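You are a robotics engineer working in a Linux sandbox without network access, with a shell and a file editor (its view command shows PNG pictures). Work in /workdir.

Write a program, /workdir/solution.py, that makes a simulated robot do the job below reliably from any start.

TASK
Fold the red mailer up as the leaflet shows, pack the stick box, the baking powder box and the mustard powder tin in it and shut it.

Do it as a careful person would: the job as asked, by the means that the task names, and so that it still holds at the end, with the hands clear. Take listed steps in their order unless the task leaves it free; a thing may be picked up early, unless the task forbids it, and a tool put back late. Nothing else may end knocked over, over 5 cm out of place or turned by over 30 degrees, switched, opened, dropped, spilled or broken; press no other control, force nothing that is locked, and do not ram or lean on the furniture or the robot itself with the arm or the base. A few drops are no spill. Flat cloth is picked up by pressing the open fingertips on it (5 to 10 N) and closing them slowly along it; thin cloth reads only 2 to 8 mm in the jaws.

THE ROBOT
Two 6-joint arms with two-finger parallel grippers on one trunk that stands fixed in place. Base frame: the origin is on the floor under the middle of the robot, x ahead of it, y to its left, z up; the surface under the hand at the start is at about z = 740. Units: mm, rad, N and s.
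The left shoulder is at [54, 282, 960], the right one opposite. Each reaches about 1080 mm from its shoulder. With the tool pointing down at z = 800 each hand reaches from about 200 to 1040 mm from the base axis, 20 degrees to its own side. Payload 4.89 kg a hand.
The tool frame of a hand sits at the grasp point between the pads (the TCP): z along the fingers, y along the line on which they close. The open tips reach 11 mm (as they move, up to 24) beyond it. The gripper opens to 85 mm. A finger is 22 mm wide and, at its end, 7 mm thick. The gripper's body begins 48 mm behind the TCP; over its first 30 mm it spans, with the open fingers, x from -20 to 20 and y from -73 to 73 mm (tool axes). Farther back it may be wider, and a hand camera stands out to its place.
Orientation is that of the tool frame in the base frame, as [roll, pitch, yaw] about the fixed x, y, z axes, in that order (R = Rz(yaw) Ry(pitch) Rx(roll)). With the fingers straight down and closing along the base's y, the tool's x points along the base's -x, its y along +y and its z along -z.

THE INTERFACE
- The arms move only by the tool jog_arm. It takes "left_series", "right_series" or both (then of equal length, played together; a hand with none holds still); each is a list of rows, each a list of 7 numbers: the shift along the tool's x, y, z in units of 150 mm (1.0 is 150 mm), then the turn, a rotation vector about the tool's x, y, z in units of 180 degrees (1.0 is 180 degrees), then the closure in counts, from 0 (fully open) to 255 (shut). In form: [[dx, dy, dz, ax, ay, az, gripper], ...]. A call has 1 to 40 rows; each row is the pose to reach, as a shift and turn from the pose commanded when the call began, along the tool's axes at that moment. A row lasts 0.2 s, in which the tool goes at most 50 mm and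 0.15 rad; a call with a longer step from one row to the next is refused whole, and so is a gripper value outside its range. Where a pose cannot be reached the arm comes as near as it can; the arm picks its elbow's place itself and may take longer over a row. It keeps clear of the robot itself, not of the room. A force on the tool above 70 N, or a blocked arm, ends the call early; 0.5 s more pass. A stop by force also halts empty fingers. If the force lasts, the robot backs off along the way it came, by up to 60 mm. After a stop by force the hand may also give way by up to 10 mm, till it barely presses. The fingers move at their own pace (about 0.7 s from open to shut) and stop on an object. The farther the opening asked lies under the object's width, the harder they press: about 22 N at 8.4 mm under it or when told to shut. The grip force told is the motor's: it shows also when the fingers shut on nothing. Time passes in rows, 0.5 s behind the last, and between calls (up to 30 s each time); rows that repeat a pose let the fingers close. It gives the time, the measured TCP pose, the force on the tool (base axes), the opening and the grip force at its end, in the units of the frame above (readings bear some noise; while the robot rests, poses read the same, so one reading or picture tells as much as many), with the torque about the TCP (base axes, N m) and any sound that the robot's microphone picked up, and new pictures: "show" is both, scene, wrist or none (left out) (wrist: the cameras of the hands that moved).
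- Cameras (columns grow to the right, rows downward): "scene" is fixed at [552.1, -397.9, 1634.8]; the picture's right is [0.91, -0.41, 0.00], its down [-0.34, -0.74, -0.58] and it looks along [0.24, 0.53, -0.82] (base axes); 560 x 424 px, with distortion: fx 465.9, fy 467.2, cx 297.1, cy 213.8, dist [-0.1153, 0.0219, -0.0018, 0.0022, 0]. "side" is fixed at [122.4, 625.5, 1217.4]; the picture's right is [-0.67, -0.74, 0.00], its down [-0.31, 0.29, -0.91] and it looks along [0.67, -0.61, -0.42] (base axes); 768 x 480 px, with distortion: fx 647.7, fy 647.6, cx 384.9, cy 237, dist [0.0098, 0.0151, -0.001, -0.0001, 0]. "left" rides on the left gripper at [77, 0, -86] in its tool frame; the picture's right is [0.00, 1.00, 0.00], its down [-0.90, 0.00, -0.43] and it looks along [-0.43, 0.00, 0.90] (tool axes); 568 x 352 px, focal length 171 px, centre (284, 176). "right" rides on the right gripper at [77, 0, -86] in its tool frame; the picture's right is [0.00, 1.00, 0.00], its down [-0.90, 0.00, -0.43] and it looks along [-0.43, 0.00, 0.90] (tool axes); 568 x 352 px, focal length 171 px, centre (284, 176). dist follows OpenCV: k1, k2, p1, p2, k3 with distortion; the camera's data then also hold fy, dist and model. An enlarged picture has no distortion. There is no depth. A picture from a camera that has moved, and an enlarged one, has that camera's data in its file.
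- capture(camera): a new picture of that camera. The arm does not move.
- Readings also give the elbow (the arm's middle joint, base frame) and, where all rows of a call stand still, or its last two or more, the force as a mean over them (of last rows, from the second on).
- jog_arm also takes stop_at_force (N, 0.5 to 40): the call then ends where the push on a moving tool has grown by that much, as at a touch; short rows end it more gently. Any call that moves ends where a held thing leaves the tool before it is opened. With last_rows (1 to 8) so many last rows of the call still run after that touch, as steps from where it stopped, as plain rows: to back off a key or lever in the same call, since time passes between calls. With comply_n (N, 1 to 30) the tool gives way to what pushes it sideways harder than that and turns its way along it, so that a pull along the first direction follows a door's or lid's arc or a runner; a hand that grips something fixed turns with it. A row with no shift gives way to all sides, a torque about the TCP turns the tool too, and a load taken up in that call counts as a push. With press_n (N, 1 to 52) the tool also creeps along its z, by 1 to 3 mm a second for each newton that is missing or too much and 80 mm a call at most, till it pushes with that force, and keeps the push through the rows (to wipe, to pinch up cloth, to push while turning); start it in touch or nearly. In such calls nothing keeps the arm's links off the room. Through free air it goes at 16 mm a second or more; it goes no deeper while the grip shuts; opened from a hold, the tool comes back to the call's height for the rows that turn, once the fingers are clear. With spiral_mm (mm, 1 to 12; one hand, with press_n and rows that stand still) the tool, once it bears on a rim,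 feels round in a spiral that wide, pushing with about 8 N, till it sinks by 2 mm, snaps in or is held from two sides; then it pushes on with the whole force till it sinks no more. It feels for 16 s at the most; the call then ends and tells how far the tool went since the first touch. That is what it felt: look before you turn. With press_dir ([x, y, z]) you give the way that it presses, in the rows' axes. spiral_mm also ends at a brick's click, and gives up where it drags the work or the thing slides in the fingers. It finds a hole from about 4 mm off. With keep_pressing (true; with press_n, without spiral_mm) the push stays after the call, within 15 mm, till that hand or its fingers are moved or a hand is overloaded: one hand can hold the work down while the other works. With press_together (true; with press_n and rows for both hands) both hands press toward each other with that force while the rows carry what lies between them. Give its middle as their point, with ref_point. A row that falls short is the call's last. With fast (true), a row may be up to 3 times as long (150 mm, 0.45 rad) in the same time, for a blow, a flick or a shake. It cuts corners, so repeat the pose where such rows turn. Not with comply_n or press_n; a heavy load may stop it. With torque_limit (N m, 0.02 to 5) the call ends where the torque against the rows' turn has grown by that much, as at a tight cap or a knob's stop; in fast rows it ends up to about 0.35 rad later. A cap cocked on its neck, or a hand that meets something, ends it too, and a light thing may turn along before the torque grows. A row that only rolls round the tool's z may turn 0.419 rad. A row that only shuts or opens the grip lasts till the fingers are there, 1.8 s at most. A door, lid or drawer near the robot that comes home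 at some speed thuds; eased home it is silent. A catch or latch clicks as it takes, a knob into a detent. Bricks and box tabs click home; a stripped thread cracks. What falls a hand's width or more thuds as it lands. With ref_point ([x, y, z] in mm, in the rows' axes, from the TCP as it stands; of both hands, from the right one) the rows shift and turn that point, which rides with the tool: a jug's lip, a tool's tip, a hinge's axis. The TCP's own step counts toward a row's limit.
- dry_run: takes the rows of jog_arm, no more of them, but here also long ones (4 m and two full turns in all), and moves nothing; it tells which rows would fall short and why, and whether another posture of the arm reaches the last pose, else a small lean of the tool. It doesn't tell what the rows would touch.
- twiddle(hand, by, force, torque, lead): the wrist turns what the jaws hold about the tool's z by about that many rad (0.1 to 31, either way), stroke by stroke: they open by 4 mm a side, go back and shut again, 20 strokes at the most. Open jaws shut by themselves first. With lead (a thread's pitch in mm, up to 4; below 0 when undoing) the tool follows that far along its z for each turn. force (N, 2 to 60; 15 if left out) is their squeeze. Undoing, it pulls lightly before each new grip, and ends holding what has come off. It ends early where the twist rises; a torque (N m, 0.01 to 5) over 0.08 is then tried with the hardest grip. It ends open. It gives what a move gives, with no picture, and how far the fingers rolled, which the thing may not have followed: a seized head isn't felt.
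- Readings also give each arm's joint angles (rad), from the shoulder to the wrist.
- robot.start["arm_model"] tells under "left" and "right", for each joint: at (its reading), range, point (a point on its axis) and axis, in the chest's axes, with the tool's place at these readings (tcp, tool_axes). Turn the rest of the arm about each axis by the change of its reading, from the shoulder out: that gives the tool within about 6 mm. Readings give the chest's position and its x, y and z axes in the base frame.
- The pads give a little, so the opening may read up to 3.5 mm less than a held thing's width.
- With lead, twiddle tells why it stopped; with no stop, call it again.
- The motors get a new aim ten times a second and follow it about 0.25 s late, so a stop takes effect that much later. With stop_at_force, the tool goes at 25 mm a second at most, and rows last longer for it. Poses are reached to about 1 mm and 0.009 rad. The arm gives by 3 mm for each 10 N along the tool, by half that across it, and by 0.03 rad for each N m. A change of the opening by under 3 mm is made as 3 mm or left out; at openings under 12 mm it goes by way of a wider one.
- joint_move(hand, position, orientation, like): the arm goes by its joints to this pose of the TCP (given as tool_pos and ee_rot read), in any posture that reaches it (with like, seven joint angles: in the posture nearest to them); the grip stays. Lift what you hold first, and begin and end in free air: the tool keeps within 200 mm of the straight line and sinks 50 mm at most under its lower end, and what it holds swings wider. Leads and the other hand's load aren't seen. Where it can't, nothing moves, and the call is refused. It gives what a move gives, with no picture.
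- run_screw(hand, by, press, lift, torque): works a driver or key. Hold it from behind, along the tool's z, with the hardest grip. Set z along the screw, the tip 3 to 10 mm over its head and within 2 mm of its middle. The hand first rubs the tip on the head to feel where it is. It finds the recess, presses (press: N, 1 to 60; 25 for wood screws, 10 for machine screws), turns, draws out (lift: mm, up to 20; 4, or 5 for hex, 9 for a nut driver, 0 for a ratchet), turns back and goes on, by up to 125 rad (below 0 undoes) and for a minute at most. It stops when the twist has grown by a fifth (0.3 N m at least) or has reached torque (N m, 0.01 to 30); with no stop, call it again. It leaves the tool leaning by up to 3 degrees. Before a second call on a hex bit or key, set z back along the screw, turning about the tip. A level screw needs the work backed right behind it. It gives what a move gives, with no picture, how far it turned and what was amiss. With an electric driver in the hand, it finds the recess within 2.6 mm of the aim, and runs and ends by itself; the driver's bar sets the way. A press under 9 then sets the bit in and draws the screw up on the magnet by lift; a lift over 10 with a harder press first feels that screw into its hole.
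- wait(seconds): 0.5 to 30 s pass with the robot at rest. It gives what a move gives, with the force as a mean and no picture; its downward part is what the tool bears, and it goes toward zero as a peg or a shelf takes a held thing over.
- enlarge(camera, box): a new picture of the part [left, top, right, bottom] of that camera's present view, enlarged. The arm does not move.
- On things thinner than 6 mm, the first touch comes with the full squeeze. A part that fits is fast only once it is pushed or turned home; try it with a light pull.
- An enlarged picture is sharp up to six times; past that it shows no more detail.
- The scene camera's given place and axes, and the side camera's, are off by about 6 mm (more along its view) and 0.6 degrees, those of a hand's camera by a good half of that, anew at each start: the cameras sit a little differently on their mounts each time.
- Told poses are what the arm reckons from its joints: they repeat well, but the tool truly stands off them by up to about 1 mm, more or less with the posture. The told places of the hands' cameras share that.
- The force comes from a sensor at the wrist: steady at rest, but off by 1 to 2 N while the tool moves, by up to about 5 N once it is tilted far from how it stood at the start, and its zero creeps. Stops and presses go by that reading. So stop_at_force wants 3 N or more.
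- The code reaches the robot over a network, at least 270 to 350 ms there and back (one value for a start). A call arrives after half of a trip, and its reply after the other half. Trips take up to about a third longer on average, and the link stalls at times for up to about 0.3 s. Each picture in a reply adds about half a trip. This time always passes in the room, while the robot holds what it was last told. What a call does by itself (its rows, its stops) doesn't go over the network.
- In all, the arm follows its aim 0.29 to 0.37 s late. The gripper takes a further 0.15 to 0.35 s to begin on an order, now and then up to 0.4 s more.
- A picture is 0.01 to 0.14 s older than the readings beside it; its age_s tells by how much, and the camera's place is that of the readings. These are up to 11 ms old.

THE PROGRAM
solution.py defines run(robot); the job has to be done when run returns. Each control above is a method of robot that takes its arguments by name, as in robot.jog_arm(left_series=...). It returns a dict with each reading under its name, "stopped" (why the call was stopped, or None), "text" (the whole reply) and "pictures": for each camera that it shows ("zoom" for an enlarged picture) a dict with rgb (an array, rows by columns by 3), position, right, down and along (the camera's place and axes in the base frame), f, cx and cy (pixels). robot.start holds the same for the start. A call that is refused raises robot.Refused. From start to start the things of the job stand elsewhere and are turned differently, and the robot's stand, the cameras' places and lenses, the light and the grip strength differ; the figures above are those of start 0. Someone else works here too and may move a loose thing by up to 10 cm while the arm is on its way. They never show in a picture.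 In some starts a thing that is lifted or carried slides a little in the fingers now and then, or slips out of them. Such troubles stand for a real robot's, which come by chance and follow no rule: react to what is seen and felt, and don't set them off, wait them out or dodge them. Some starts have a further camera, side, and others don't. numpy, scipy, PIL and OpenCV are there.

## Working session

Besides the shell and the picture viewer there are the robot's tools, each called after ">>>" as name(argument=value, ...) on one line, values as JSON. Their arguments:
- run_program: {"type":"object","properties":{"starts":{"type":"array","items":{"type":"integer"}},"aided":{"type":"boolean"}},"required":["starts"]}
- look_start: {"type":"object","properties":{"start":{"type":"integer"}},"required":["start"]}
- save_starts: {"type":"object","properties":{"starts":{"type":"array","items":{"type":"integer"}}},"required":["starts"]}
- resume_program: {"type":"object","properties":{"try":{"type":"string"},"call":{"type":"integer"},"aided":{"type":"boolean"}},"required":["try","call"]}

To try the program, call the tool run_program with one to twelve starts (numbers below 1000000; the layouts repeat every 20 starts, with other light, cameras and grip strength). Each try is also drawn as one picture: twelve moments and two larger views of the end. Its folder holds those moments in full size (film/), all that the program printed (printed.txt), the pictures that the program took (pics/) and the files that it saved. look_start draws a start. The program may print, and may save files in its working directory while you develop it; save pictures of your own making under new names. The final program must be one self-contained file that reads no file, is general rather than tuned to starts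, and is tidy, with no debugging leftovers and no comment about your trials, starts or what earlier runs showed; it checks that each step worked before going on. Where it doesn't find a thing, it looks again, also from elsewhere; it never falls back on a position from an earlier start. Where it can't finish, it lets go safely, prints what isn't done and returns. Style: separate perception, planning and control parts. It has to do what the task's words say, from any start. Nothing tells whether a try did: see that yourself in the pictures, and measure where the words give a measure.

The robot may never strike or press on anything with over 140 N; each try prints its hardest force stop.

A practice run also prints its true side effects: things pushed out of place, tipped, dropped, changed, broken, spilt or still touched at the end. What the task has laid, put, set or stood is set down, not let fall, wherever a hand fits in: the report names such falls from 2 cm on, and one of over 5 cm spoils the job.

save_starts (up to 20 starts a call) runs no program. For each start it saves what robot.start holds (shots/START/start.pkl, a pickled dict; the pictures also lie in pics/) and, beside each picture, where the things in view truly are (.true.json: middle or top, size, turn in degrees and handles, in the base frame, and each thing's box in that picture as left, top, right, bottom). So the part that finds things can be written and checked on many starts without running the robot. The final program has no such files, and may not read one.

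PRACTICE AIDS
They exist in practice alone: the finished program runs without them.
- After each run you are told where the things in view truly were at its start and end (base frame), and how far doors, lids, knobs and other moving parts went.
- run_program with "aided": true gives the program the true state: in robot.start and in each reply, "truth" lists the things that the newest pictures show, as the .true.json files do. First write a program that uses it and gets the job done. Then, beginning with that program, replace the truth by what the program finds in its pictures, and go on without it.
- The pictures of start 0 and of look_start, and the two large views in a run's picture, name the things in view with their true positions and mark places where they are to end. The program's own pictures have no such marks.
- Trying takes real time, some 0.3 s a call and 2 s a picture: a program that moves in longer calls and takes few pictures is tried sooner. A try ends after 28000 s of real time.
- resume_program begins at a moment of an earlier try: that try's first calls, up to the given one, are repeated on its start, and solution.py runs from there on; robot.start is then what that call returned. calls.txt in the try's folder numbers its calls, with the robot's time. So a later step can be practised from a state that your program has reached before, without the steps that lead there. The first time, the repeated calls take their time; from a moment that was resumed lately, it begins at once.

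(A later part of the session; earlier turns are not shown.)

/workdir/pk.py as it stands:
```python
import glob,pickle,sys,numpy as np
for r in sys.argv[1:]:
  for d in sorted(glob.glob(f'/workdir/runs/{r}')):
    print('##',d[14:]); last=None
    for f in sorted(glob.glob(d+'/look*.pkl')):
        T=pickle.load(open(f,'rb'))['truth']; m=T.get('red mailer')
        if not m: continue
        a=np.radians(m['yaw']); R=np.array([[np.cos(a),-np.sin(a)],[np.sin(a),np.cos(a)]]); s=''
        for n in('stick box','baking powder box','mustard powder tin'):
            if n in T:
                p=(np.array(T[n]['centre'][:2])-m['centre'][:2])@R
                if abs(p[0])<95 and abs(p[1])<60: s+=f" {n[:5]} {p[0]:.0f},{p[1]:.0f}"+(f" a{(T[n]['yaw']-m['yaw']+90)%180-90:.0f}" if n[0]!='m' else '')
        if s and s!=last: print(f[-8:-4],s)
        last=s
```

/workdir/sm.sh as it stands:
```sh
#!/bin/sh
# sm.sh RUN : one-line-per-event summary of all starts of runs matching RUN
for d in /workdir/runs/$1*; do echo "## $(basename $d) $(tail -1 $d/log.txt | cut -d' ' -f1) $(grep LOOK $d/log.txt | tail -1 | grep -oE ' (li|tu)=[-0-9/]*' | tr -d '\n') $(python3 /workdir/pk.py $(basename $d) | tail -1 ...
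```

>>> run_program(starts=[13,14,15,16,17,18,19], aided=true)

```text
start 13: the program ran to its end; ended at 1046 s after 399 calls; force stops 0; side effects: none; picture: runs/073_start13/film.png
truly, at the start (base frame, mm): red mailer middle [641.0, 133.0, 741.0], turned -107.0 degrees; stick box middle [873.0, 434.0, 749.0], turned -10.0 degrees; red mailer inside top [645.0, 132.0, 743.0], turned -107.0 degrees; baking powder box middle [778.0, -130.0, 749.0], turned -101.0 degrees; mustard powder tin middle [647.0, -250.0, 749.0], turned 103.0 degrees; red mailer left front ear middle [591.0, 273.0, 741.0], turned to -0.0 degrees (shut 90.0, open 0.0); red mailer right inner wall middle [581.0, -63.0, 741.0], turned to 0.0 degrees (shut 90.0, open 0.0); red mailer right wall top middle [592.0, -29.0, 741.0], turned to 0.0 degrees (shut 90.0, open 0.0); red mailer left wall top middle [690.0, 294.0, 741.0], turned to 0.0 degrees (shut 90.0, open 0.0); red mailer left inner wall middle [701.0, 329.0, 741.0], turned to 0.0 degrees (shut 90.0, open 0.0); red mailer left outer wall middle [679.0, 259.0, 741.0], turned to -0.0 degrees (shut 90.0, open 0.0); red mailer right outer wall middle [603.0, 7.0, 741.0], turned to -0.0 degrees (shut 90.0, open 0.0); red mailer front wall middle [555.0, 159.0, 741.0], turned to 0.0 degrees (shut 90.0, open 0.0); red mailer right front ear middle [521.0, 44.0, 741.0], turned to -0.0 degrees (shut 90.0, open 0.0); red mailer right back ear middle [691.0, -8.0, 741.0], turned to 0.0 degrees (shut 90.0, open 0.0); red mailer left back ear middle [761.0, 222.0, 741.0], turned to 0.0 degrees (shut 90.0, open 0.0)
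truly, at the end (base frame, mm): red mailer middle [609.0, -66.0, 741.0], turned -89.0 degrees; stick box middle [873.0, 434.0, 749.0], turned -10.0 degrees; red mailer inside top [613.0, -66.0, 743.0], turned -89.0 degrees; baking powder box middle [768.0, -333.0, 749.0], turned -180.0 degrees; mustard powder tin middle [647.0, -333.0, 749.0], turned 104.0 degrees; red mailer left lid wing middle [681.0, 27.0, 865.0], turned to 77.2 degrees (shut 90.0, open 0.0); red mailer tuck flap middle [734.0, -65.0, 937.0], turned to 0.1 degrees (shut 90.0, open 0.0); red mailer lid middle [705.0, -65.0, 857.0], turned to -2.1 degrees (shut 90.0, open 0.0); red mailer front wall middle [545.0, -67.0, 774.0], turned to 77.4 degrees (shut 90.0, open 0.0); red mailer left front ear middle [569.0, 32.0, 778.0], turned to 81.3 degrees (shut 90.0, open 0.0); red mailer right inner wall middle [610.0, -175.0, 811.0], turned to 68.4 degrees (shut 90.0, open 0.0); red mailer left inner wall middle [607.0, 93.0, 795.0], turned to 59.3 degrees (shut 90.0, open 0.0); red mailer right front ear middle [571.0, -163.0, 778.0], turned to 86.5 degrees (shut 90.0, open 0.0); red mailer left back ear middle [651.0, 33.0, 780.0], turned to 81.8 degrees (shut 90.0, open 0.0); red mailer right lid wing middle [707.0, -177.0, 857.0], turned to -1.1 degrees (shut 90.0, open 0.0); red mailer back wall middle [676.0, -65.0, 774.0], turned to 72.2 degrees (shut 90.0, open 0.0)
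truly, parts that move: red mailer left front ear turns from 90 (shut) to 0 (open) degrees: -0 at the start, -14 to 162.9 on the way, 81.3 at the end; red mailer right inner wall turns from 90 (shut) to 0 (open) degrees: 0 at the start, -0.4 to 136.5 on the way, 68.4 at the end; red mailer right wall top turns from 90 (shut) to 0 (open) degrees: 0 at the start, -2.2 to 83.2 on the way, 41.7 at the end; red mailer left wall top turns from 90 (shut) to 0 (open) degrees: 0 at the start, -2.2 to 71.8 on the way, 32.1 at the end; red mailer left inner wall turns from 90 (shut) to 0 (open) degrees: 0 at the start, 0 to 135.7 on the way, 59.3 at the end; red mailer left outer wall turns from 90 (shut) to 0 (open) degrees: -0 at the start, -0.1 to 90.5 on the way, 14.4 at the end; red mailer right outer wall turns from 90 (shut) to 0 (open) degrees: -0 at the start, -0 to 90.4 on the way, 50.9 at the end; red mailer front wall turns from 90 (shut) to 0 (open) degrees: 0 at the start, 0 to 145 on the way, 77.4 at the end
fold the wings and the tuck flap: the mailer isn't to be made out
fold the wings and the tuck flap: the fingers missed the side wall
fold the wings and the tuck flap: the fingers missed the side wall
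fold the wings and the tuck flap: the fingers missed the side wall
Not done: fold the wings and the tuck flap; pack the things; shut the lid

start 14: the program ran to its end; ended at 1115 s after 402 calls; force stops 0; side effects: none; picture: runs/073_start14/film.png
truly, at the start (base frame, mm): red mailer middle [797.0, -51.0, 741.0], turned 106.0 degrees; stick box middle [818.0, 357.0, 749.0], turned 171.0 degrees; red mailer inside top [794.0, -52.0, 743.0], turned 106.0 degrees; baking powder box middle [817.0, -434.0, 749.0], turned 171.0 degrees; mustard powder tin middle [697.0, -380.0, 749.0], turned 0.0 degrees; red mailer right inner wall middle [742.0, 146.0, 741.0], turned to 0.0 degrees (shut 90.0, open 0.0); red mailer right wall top middle [752.0, 112.0, 741.0], turned to 0.0 degrees (shut 90.0, open 0.0); red mailer right outer wall middle [762.0, 76.0, 741.0], turned to -0.0 degrees (shut 90.0, open 0.0); red mailer left lid wing middle [656.0, -207.0, 741.0], turned to 0.0 degrees (shut 90.0, open 0.0); red mailer right back ear middle [680.0, 41.0, 741.0], turned to 0.0 degrees (shut 90.0, open 0.0); red mailer tuck flap middle [544.0, -122.0, 741.0], turned to -0.0 degrees (shut 90.0, open 0.0); red mailer right front ear middle [850.0, 88.0, 741.0], turned to -0.0 degrees (shut 90.0, open 0.0); red mailer right lid wing middle [595.0, 8.0, 741.0], turned to 0.0 degrees (shut 90.0, open 0.0); red mailer lid middle [626.0, -99.0, 741.0], turned to -0.0 degrees (shut 90.0, open 0.0); red mailer left back ear middle [745.0, -191.0, 741.0], turned to 0.0 degrees (shut 90.0, open 0.0); red mailer back wall middle [711.0, -75.0, 741.0], turned to -0.0 degrees (shut 90.0, open 0.0)
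truly, at the end (base frame, mm): red mailer middle [649.0, 12.0, 741.0], turned -88.0 degrees; stick box middle [681.0, 10.0, 752.0], turned 92.0 degrees; red mailer inside top [653.0, 13.0, 743.0], turned -88.0 degrees; baking powder box middle [630.0, -30.0, 752.0], turned -90.0 degrees; mustard powder tin middle [631.0, 50.0, 752.0], turned 15.0 degrees
truly, parts that move: red mailer right inner wall turns from 90 (shut) to 0 (open) degrees: 0 at the start, 0 to 136.7 on the way, 88.7 at the end; red mailer right wall top turns from 90 (shut) to 0 (open) degrees: 0 at the start, -2.2 to 94.7 on the way, 90.7 at the end; red mailer right outer wall turns from 90 (shut) to 0 (open) degrees: -0 at the start, -0 to 91.7 on the way, 89.6 at the end; red mailer left lid wing turns from 90 (shut) to 0 (open) degrees: 0 at the start, -2.2 to 169.4 on the way, 89.2 at the end; red mailer right back ear turns from 90 (shut) to 0 (open) degrees: 0 at the start, -15 to 159 on the way, 89.5 at the end; red mailer tuck flap turns from 90 (shut) to 0 (open) degrees: -0 at the start, -0 to 111.1 on the way, 88.3 at the end; red mailer right front ear turns from 90 (shut) to 0 (open) degrees: -0 at the start, -11.3 to 162.6 on the way, 89.5 at the end; red mailer right lid wing turns from 90 (shut) to 0 (open) degrees: 0 at the start, 0 to 169.8 on the way, 89.2 at the end
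The mailer is folded, packed and shut.

start 15: the program ran to its end; ended at 1084 s after 422 calls; force stops 0; side effects: none; picture: runs/073_start15/film.png
truly, at the start (base frame, mm): red mailer middle [640.0, 49.0, 741.0], turned -150.0 degrees; stick box middle [516.0, 310.0, 749.0], turned -1.0 degrees; red mailer inside top [642.0, 45.0, 743.0], turned -150.0 degrees; baking powder box middle [680.0, -304.0, 749.0], turned 22.0 degrees; mustard powder tin middle [498.0, -374.0, 749.0], turned -41.0 degrees; red mailer left front ear middle [700.0, 186.0, 741.0], turned to -0.0 degrees (shut 90.0, open 0.0); red mailer left inner wall middle [818.0, 151.0, 741.0], turned to 0.0 degrees (shut 90.0, open 0.0); red mailer left wall top middle [786.0, 133.0, 741.0], turned to 0.0 degrees (shut 90.0, open 0.0); red mailer left outer wall middle [754.0, 115.0, 741.0], turned to -0.0 degrees (shut 90.0, open 0.0); red mailer right lid wing middle [632.0, -162.0, 741.0], turned to 0.0 degrees (shut 90.0, open 0.0); red mailer front wall middle [595.0, 127.0, 741.0], turned to 0.0 degrees (shut 90.0, open 0.0); red mailer right back ear middle [580.0, -88.0, 741.0], turned to 0.0 degrees (shut 90.0, open 0.0); red mailer tuck flap middle [771.0, -179.0, 741.0], turned to -0.0 degrees (shut 90.0, open 0.0); red mailer lid middle [729.0, -106.0, 741.0], turned to -0.0 degrees (shut 90.0, open 0.0); red mailer left back ear middle [788.0, 32.0, 741.0], turned to 0.0 degrees (shut 90.0, open 0.0); red mailer right inner wall middle [462.0, -53.0, 741.0], turned to 0.0 degrees (shut 90.0, open 0.0)
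truly, at the end (base frame, mm): red mailer middle [573.0, 0.0, 741.0], turned -90.0 degrees; stick box middle [605.0, -5.0, 752.0], turned -90.0 degrees; red mailer inside top [577.0, 0.0, 743.0], turned -90.0 degrees; baking powder box middle [552.0, -43.0, 752.0], turned 88.0 degrees; mustard powder tin middle [554.0, 40.0, 752.0], turned -42.0 degrees
truly, parts that move: red mailer left front ear turns from 90 (shut) to 0 (open) degrees: -0 at the start, -10.8 to 161.1 on the way, 89.5 at the end; red mailer left inner wall turns from 90 (shut) to 0 (open) degrees: 0 at the start, 0 to 136.3 on the way, 89.7 at the end; red mailer left wall top turns from 90 (shut) to 0 (open) degrees: 0 at the start, -2.2 to 94.5 on the way, 89.7 at the end; red mailer left outer wall turns from 90 (shut) to 0 (open) degrees: -0 at the start, -0 to 90.5 on the way, 89.6 at the end; red mailer right lid wing turns from 90 (shut) to 0 (open) degrees: 0 at the start, -0.6 to 168.8 on the way, 89.1 at the end; red mailer front wall turns from 90 (shut) to 0 (open) degrees: 0 at the start, 0 to 143.7 on the way, 89.3 at the end; red mailer right back ear turns from 90 (shut) to 0 (open) degrees: 0 at the start, -15.1 to 158.4 on the way, 89.5 at the end; red mailer tuck flap turns from 90 (shut) to 0 (open) degrees: -0 at the start, -0 to 110.3 on the way, 88.3 at the end
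The mailer is folded, packed and shut.

start 16: the program ran to its end; ended at 1124 s after 442 calls; force stops 0; side effects: none; picture: runs/073_start16/film.png
truly, at the start (base frame, mm): red mailer middle [536.0, 28.0, 741.0], turned -26.0 degrees; stick box middle [472.0, 356.0, 749.0], turned -137.0 degrees; red mailer inside top [538.0, 31.0, 743.0], turned -26.0 degrees; baking powder box middle [531.0, -299.0, 749.0], turned 120.0 degrees; mustard powder tin middle [674.0, -203.0, 749.0], turned -157.0 degrees; red mailer left lid wing middle [516.0, 237.0, 741.0], turned to 0.0 degrees (shut 90.0, open 0.0); red mailer lid middle [616.0, 187.0, 741.0], turned to -0.0 degrees (shut 90.0, open 0.0); red mailer tuck flap middle [654.0, 263.0, 741.0], turned to -0.0 degrees (shut 90.0, open 0.0); red mailer left back ear middle [468.0, 160.0, 741.0], turned to 0.0 degrees (shut 90.0, open 0.0); red mailer back wall middle [577.0, 108.0, 741.0], turned to -0.0 degrees (shut 90.0, open 0.0); red mailer left outer wall middle [418.0, 86.0, 741.0], turned to -0.0 degrees (shut 90.0, open 0.0); red mailer left wall top middle [385.0, 103.0, 741.0], turned to -0.0 degrees (shut 90.0, open 0.0); red mailer right lid wing middle [716.0, 138.0, 741.0], turned to 0.0 degrees (shut 90.0, open 0.0); red mailer left inner wall middle [353.0, 119.0, 741.0], turned to -0.0 degrees (shut 90.0, open 0.0); red mailer right front ear middle [604.0, -105.0, 741.0], turned to -0.0 degrees (shut 90.0, open 0.0); red mailer right back ear middle [683.0, 53.0, 741.0], turned to 0.0 degrees (shut 90.0, open 0.0)
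truly, at the end (base frame, mm): red mailer middle [520.0, 0.0, 741.0], turned -91.0 degrees; stick box middle [550.0, -7.0, 752.0], turned 89.0 degrees; red mailer inside top [524.0, 0.0, 743.0], turned -91.0 degrees; baking powder box middle [496.0, -46.0, 752.0], turned -92.0 degrees; mustard powder tin middle [499.0, 18.0, 752.0], turned -147.0 degrees
truly, parts that move: red mailer left lid wing turns from 90 (shut) to 0 (open) degrees: 0 at the start, -1.9 to 168.4 on the way, 89.1 at the end; red mailer lid turns from 90 (shut) to 0 (open) degrees: -0 at the start, -35.5 to 91.4 on the way, 91.4 at the end; red mailer tuck flap turns from 90 (shut) to 0 (open) degrees: -0 at the start, -0 to 115.2 on the way, 88.3 at the end; red mailer left back ear turns from 90 (shut) to 0 (open) degrees: 0 at the start, -15.2 to 159.9 on the way, 89.5 at the end; red mailer back wall turns from 90 (shut) to 0 (open) degrees: -0 at the start, -0.1 to 146.8 on the way, 91.1 at the end; red mailer left outer wall turns from 90 (shut) to 0 (open) degrees: -0 at the start, -0 to 90.5 on the way, 89.6 at the end; red mailer left wall top turns from 90 (shut) to 0 (open) degrees: -0 at the start, -2.2 to 94.1 on the way, 89.9 at the end; red mailer right lid wing turns from 90 (shut) to 0 (open) degrees: 0 at the start, -0.3 to 169.6 on the way, 89.1 at the end
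draw the blank to the middle: the fingers missed the raised flap
The mailer is folded, packed and shut.

start 17: the program ran to its end; ended at 1104 s after 432 calls; force stops 0; side effects: none; picture: runs/073_start17/film.png
truly, at the start (base frame, mm): red mailer middle [648.0, 9.0, 741.0], turned -127.0 degrees; stick box middle [555.0, 238.0, 749.0], turned 11.0 degrees; red mailer inside top [652.0, 7.0, 743.0], turned -127.0 degrees; baking powder box middle [686.0, -300.0, 749.0], turned 20.0 degrees; mustard powder tin middle [723.0, -454.0, 749.0], turned 4.0 degrees; red mailer left front ear middle [651.0, 159.0, 741.0], turned to -0.0 degrees (shut 90.0, open 0.0); red mailer front wall middle [577.0, 64.0, 741.0], turned to 0.0 degrees (shut 90.0, open 0.0); red mailer left outer wall middle [729.0, 114.0, 741.0], turned to -0.0 degrees (shut 90.0, open 0.0); red mailer left wall top middle [751.0, 144.0, 741.0], turned to 0.0 degrees (shut 90.0, open 0.0); red mailer left inner wall middle [773.0, 172.0, 741.0], turned to 0.0 degrees (shut 90.0, open 0.0); red mailer right front ear middle [505.0, -32.0, 741.0], turned to -0.0 degrees (shut 90.0, open 0.0); red mailer left back ear middle [792.0, 51.0, 741.0], turned to 0.0 degrees (shut 90.0, open 0.0); red mailer back wall middle [720.0, -45.0, 741.0], turned to -0.0 degrees (shut 90.0, open 0.0); red mailer right inner wall middle [524.0, -154.0, 741.0], turned to 0.0 degrees (shut 90.0, open 0.0); red mailer right outer wall middle [568.0, -96.0, 741.0], turned to -0.0 degrees (shut 90.0, open 0.0); red mailer right back ear middle [646.0, -140.0, 741.0], turned to 0.0 degrees (shut 90.0, open 0.0)
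truly, at the end (base frame, mm): red mailer middle [604.0, 6.0, 741.0], turned -89.0 degrees; stick box middle [637.0, 4.0, 752.0], turned -89.0 degrees; red mailer inside top [608.0, 6.0, 743.0], turned -89.0 degrees; baking powder box middle [586.0, -39.0, 752.0], turned 90.0 degrees; mustard powder tin middle [586.0, 45.0, 752.0], turned 12.0 degrees
truly, parts that move: red mailer left front ear turns from 90 (shut) to 0 (open) degrees: -0 at the start, -10.9 to 160 on the way, 89.5 at the end; red mailer front wall turns from 90 (shut) to 0 (open) degrees: 0 at the start, 0 to 143.9 on the way, 89.3 at the end; red mailer left outer wall turns from 90 (shut) to 0 (open) degrees: -0 at the start, -0 to 90.4 on the way, 89.6 at the end; red mailer left wall top turns from 90 (shut) to 0 (open) degrees: 0 at the start, -2.3 to 94.3 on the way, 89.5 at the end; red mailer left inner wall turns from 90 (shut) to 0 (open) degrees: 0 at the start, 0 to 136.4 on the way, 89.8 at the end; red mailer right front ear turns from 90 (shut) to 0 (open) degrees: -0 at the start, -11.1 to 162.9 on the way, 89.5 at the end; red mailer left back ear turns from 90 (shut) to 0 (open) degrees: 0 at the start, -15.7 to 161.8 on the way, 89.5 at the end; red mailer back wall turns from 90 (shut) to 0 (open) degrees: -0 at the start, -0.1 to 147.2 on the way, 91 at the end
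The mailer is folded, packed and shut.

start 18: the program ran to its end; ended at 1127 s after 447 calls; force stops 0; side effects: none; picture: runs/073_start18/film.png
truly, at the start (base frame, mm): red mailer middle [585.0, -131.0, 741.0], turned -66.0 degrees; stick box middle [708.0, 265.0, 749.0], turned 134.0 degrees; red mailer inside top [589.0, -129.0, 743.0], turned -66.0 degrees; baking powder box middle [799.0, -275.0, 749.0], turned -85.0 degrees; mustard powder tin middle [551.0, -361.0, 749.0], turned -28.0 degrees; red mailer left inner wall middle [503.0, 57.0, 741.0], turned to 0.0 degrees (shut 90.0, open 0.0); red mailer right front ear middle [552.0, -276.0, 741.0], turned to -0.0 degrees (shut 90.0, open 0.0); red mailer left wall top middle [517.0, 24.0, 741.0], turned to 0.0 degrees (shut 90.0, open 0.0); red mailer right inner wall middle [668.0, -319.0, 741.0], turned to 0.0 degrees (shut 90.0, open 0.0); red mailer left back ear middle [618.0, 15.0, 741.0], turned to 0.0 degrees (shut 90.0, open 0.0); red mailer right wall top middle [653.0, -285.0, 741.0], turned to 0.0 degrees (shut 90.0, open 0.0); red mailer left outer wall middle [532.0, -10.0, 741.0], turned to -0.0 degrees (shut 90.0, open 0.0); red mailer right outer wall middle [638.0, -252.0, 741.0], turned to -0.0 degrees (shut 90.0, open 0.0); red mailer left lid wing middle [704.0, 43.0, 741.0], turned to 0.0 degrees (shut 90.0, open 0.0); red mailer left front ear middle [456.0, -57.0, 741.0], turned to -0.0 degrees (shut 90.0, open 0.0); red mailer front wall middle [503.0, -167.0, 741.0], turned to 0.0 degrees (shut 90.0, open 0.0)
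truly, at the end (base frame, mm): red mailer middle [606.0, -2.0, 741.0], turned -92.0 degrees; stick box middle [636.0, -6.0, 752.0], turned 88.0 degrees; red mailer inside top [610.0, -2.0, 743.0], turned -92.0 degrees; baking powder box middle [584.0, -48.0, 752.0], turned 87.0 degrees; mustard powder tin middle [587.0, 36.0, 752.0], turned -5.0 degrees
truly, parts that move: red mailer left inner wall turns from 90 (shut) to 0 (open) degrees: 0 at the start, 0 to 137.3 on the way, 91.5 at the end; red mailer right front ear turns from 90 (shut) to 0 (open) degrees: -0 at the start, -12.1 to 163.7 on the way, 89.5 at the end; red mailer left wall top turns from 90 (shut) to 0 (open) degrees: 0 at the start, -2.1 to 94.6 on the way, 87.9 at the end; red mailer right inner wall turns from 90 (shut) to 0 (open) degrees: 0 at the start, -0.4 to 137 on the way, 88.3 at the end; red mailer left back ear turns from 90 (shut) to 0 (open) degrees: 0 at the start, -16 to 164.2 on the way, 89.5 at the end; red mailer right wall top turns from 90 (shut) to 0 (open) degrees: 0 at the start, -2.2 to 94.2 on the way, 91.1 at the end; red mailer left outer wall turns from 90 (shut) to 0 (open) degrees: -0 at the start, -0 to 92.3 on the way, 89.6 at the end; red mailer right outer wall turns from 90 (shut) to 0 (open) degrees: -0 at the start, -0.1 to 90.5 on the way, 89.6 at the end
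The mailer is folded, packed and shut.

start 19: the program ran to its end; ended at 1222 s after 478 calls; force stops 0; side effects: none; picture: runs/073_start19/film.png
truly, at the start (base frame, mm): red mailer middle [694.0, -46.0, 741.0], turned -107.0 degrees; stick box middle [621.0, 217.0, 749.0], turned -93.0 degrees; red mailer inside top [697.0, -47.0, 743.0], turned -107.0 degrees; baking powder box middle [783.0, -430.0, 749.0], turned -148.0 degrees; mustard powder tin middle [821.0, -322.0, 749.0], turned -178.0 degrees; red mailer right inner wall middle [633.0, -241.0, 741.0], turned to 0.0 degrees (shut 90.0, open 0.0); red mailer left front ear middle [645.0, 95.0, 741.0], turned to -0.0 degrees (shut 90.0, open 0.0); red mailer right wall top middle [643.0, -207.0, 741.0], turned to 0.0 degrees (shut 90.0, open 0.0); red mailer left inner wall middle [755.0, 150.0, 741.0], turned to 0.0 degrees (shut 90.0, open 0.0); red mailer left wall top middle [744.0, 116.0, 741.0], turned to 0.0 degrees (shut 90.0, open 0.0); red mailer left outer wall middle [733.0, 80.0, 741.0], turned to -0.0 degrees (shut 90.0, open 0.0); red mailer right outer wall middle [654.0, -172.0, 741.0], turned to -0.0 degrees (shut 90.0, open 0.0); red mailer right front ear middle [573.0, -134.0, 741.0], turned to -0.0 degrees (shut 90.0, open 0.0); red mailer front wall middle [608.0, -19.0, 741.0], turned to 0.0 degrees (shut 90.0, open 0.0); red mailer right back ear middle [743.0, -187.0, 741.0], turned to 0.0 degrees (shut 90.0, open 0.0); red mailer left back ear middle [814.0, 43.0, 741.0], turned to 0.0 degrees (shut 90.0, open 0.0)
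truly, at the end (base frame, mm): red mailer middle [665.0, 11.0, 741.0], turned -89.0 degrees; stick box middle [692.0, 10.0, 752.0], turned -89.0 degrees; red mailer inside top [669.0, 11.0, 743.0], turned -89.0 degrees; baking powder box middle [647.0, -31.0, 752.0], turned -90.0 degrees; mustard powder tin middle [646.0, 50.0, 752.0], turned 179.0 degrees; red mailer right lid wing middle [731.0, -75.0, 868.0], turned to 90.0 degrees (shut 90.0, open 0.0); red mailer right wall top middle [667.0, -84.0, 808.0], turned to 90.6 degrees (shut 90.0, open 0.0); red mailer tuck flap middle [775.0, 13.0, 932.0], turned to 40.5 degrees (shut 90.0, open 0.0); red mailer right outer wall middle [667.0, -88.0, 775.0], turned to 89.6 degrees (shut 90.0, open 0.0); red mailer lid middle [751.0, 12.0, 855.0], turned to -31.1 degrees (shut 90.0, open 0.0); red mailer right inner wall middle [667.0, -80.0, 775.0], turned to 88.8 degrees (shut 90.0, open 0.0); red mailer right back ear middle [698.0, -84.0, 774.0], turned to 89.5 degrees (shut 90.0, open 0.0); red mailer right front ear middle [635.0, -85.0, 774.0], turned to 89.5 degrees (shut 90.0, open 0.0); red mailer back wall middle [722.0, 12.0, 775.0], turned to 89.4 degrees (shut 90.0, open 0.0); red mailer front wall middle [608.0, 10.0, 775.0], turned to 89.6 degrees (shut 90.0, open 0.0); red mailer left lid wing middle [728.0, 99.0, 868.0], turned to 89.5 degrees (shut 90.0, open 0.0)
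truly, parts that move: red mailer right inner wall turns from 90 (shut) to 0 (open) degrees: 0 at the start, 0 to 138.6 on the way, 88.8 at the end; red mailer left front ear turns from 90 (shut) to 0 (open) degrees: -0 at the start, -11.3 to 163.1 on the way, 89.5 at the end; red mailer right wall top turns from 90 (shut) to 0 (open) degrees: 0 at the start, -2.1 to 94.3 on the way, 90.6 at the end; red mailer left inner wall turns from 90 (shut) to 0 (open) degrees: 0 at the start, -0.4 to 137.5 on the way, 92.4 at the end; red mailer left wall top turns from 90 (shut) to 0 (open) degrees: 0 at the start, -2.2 to 94.5 on the way, 87 at the end; red mailer left outer wall turns from 90 (shut) to 0 (open) degrees: -0 at the start, -0 to 90.5 on the way, 89.6 at the end; red mailer right outer wall turns from 90 (shut) to 0 (open) degrees: -0 at the start, -0 to 91.2 on the way, 89.6 at the end; red mailer right front ear turns from 90 (shut) to 0 (open) degrees: -0 at the start, -11.5 to 163.5 on the way, 89.5 at the end
shut the lid: a pose is out of reach
shut the lid: a pose is out of reach
shut the lid: a pose is out of reach
shut the lid: a pose is out of reach
Not done: shut the lid
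```

```bash
cd /workdir && ls && wc -l src/* && ./sm.sh 073
```

```text
am.py
build.py
d1.py
d2.py
dev.py
dry.py
ed.py
exp.py
geo.py
he.sh
kin.py
lay.py
lg.sh
lib0.py
lib1.py
mk.sh
model0.py
peek.py
pics
pk.py
pr.sh
rect.py
runs
shots
sm.sh
solution.py
src
src_v1
start0
summ.py
t1.py
t10.py
t2.py
t3.py
t4.py
t5.py
t6.py
t7.py
t8.py
t9.py
view.py
x.py
  103 src/a_geometry.py
  173 src/b_mailer.py
   96 src/c_arm.py
  296 src/d_perception.py
  399 src/e_planning.py
  384 src/f_control.py
  470 src/g_job.py
 1921 total
## 073_start13 [399]  tu=-6/0 ## 073_start13 | fold the wings and the tuck flap: the mailer isn't to be made out|fold the wings and the tuck flap: the fingers missed the side wall|fold the wings and the tuck flap: the fingers missed the side wall|fold the wings and the tuck flap: the fingers missed the side wall|Not done: fold the wings and the tuck flap; pack the things; shut the lid|
[368] TROUBLE hold_wall the fingers missed the side wall
[378] TROUBLE hold_wall the fingers missed the side wall
[387] TROUBLE hold_wall the fingers missed the side wall
## 073_start14 [401]  li=91/91 tu=88/88 0401  stick 3,32 a0 bakin 41,-20 a-2 musta -39,-17 | The mailer is folded, packed and shut.|
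## 073_start15 [421]  li=89/91 tu=100/88 0421  stick 5,32 a0 bakin 43,-21 a-2 musta -40,-19 | The mailer is folded, packed and shut.|
## 073_start16 [441]  li=91/91 tu=88/88 0441  stick 6,30 a0 bakin 46,-23 a-1 musta -18,-21 | draw the blank to the middle: the fingers missed the raised flap|The mailer is folded, packed and shut.|
## 073_start17 [431]  li=91/91 tu=88/88 0431  stick 3,33 a0 bakin 45,-19 a-1 musta -39,-17 | The mailer is folded, packed and shut.|
## 073_start18 [446]  li=91/91 tu=88/88 0446  stick 3,30 a0 bakin 47,-20 a-1 musta -37,-20 | The mailer is folded, packed and shut.|
## 073_start19 [478]  li=-34/-31 tu=42/40 0478  stick 1,27 a0 bakin 42,-19 a-1 musta -39,-18 | shut the lid: a pose is out of reach|shut the lid: a pose is out of reach|shut the lid: a pose is out of reach|shut the lid: a pose is out of reach|Not done: shut the lid|
[439] right hand out of reach, approached as far as the arm can: row 17 (row 17: joint 3 at its end (1 is at the shoulder); short by 11.0 mm
[450] right hand out of reach, approached as far as the arm can: row 17 (row 17: joint 3 at its end (1 is at the shoulder); short by 11.0 mm
[461] right hand out of reach, approached as far as the arm can: row 17 (row 17: joint 3 at its end (1 is at the shoulder); short by 12.0 mm
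[472] right hand out of reach, approached as far as the arm can: row 17 (row 17: joint 3 at its end (1 is at the shoulder); short by 11.0 mm
```

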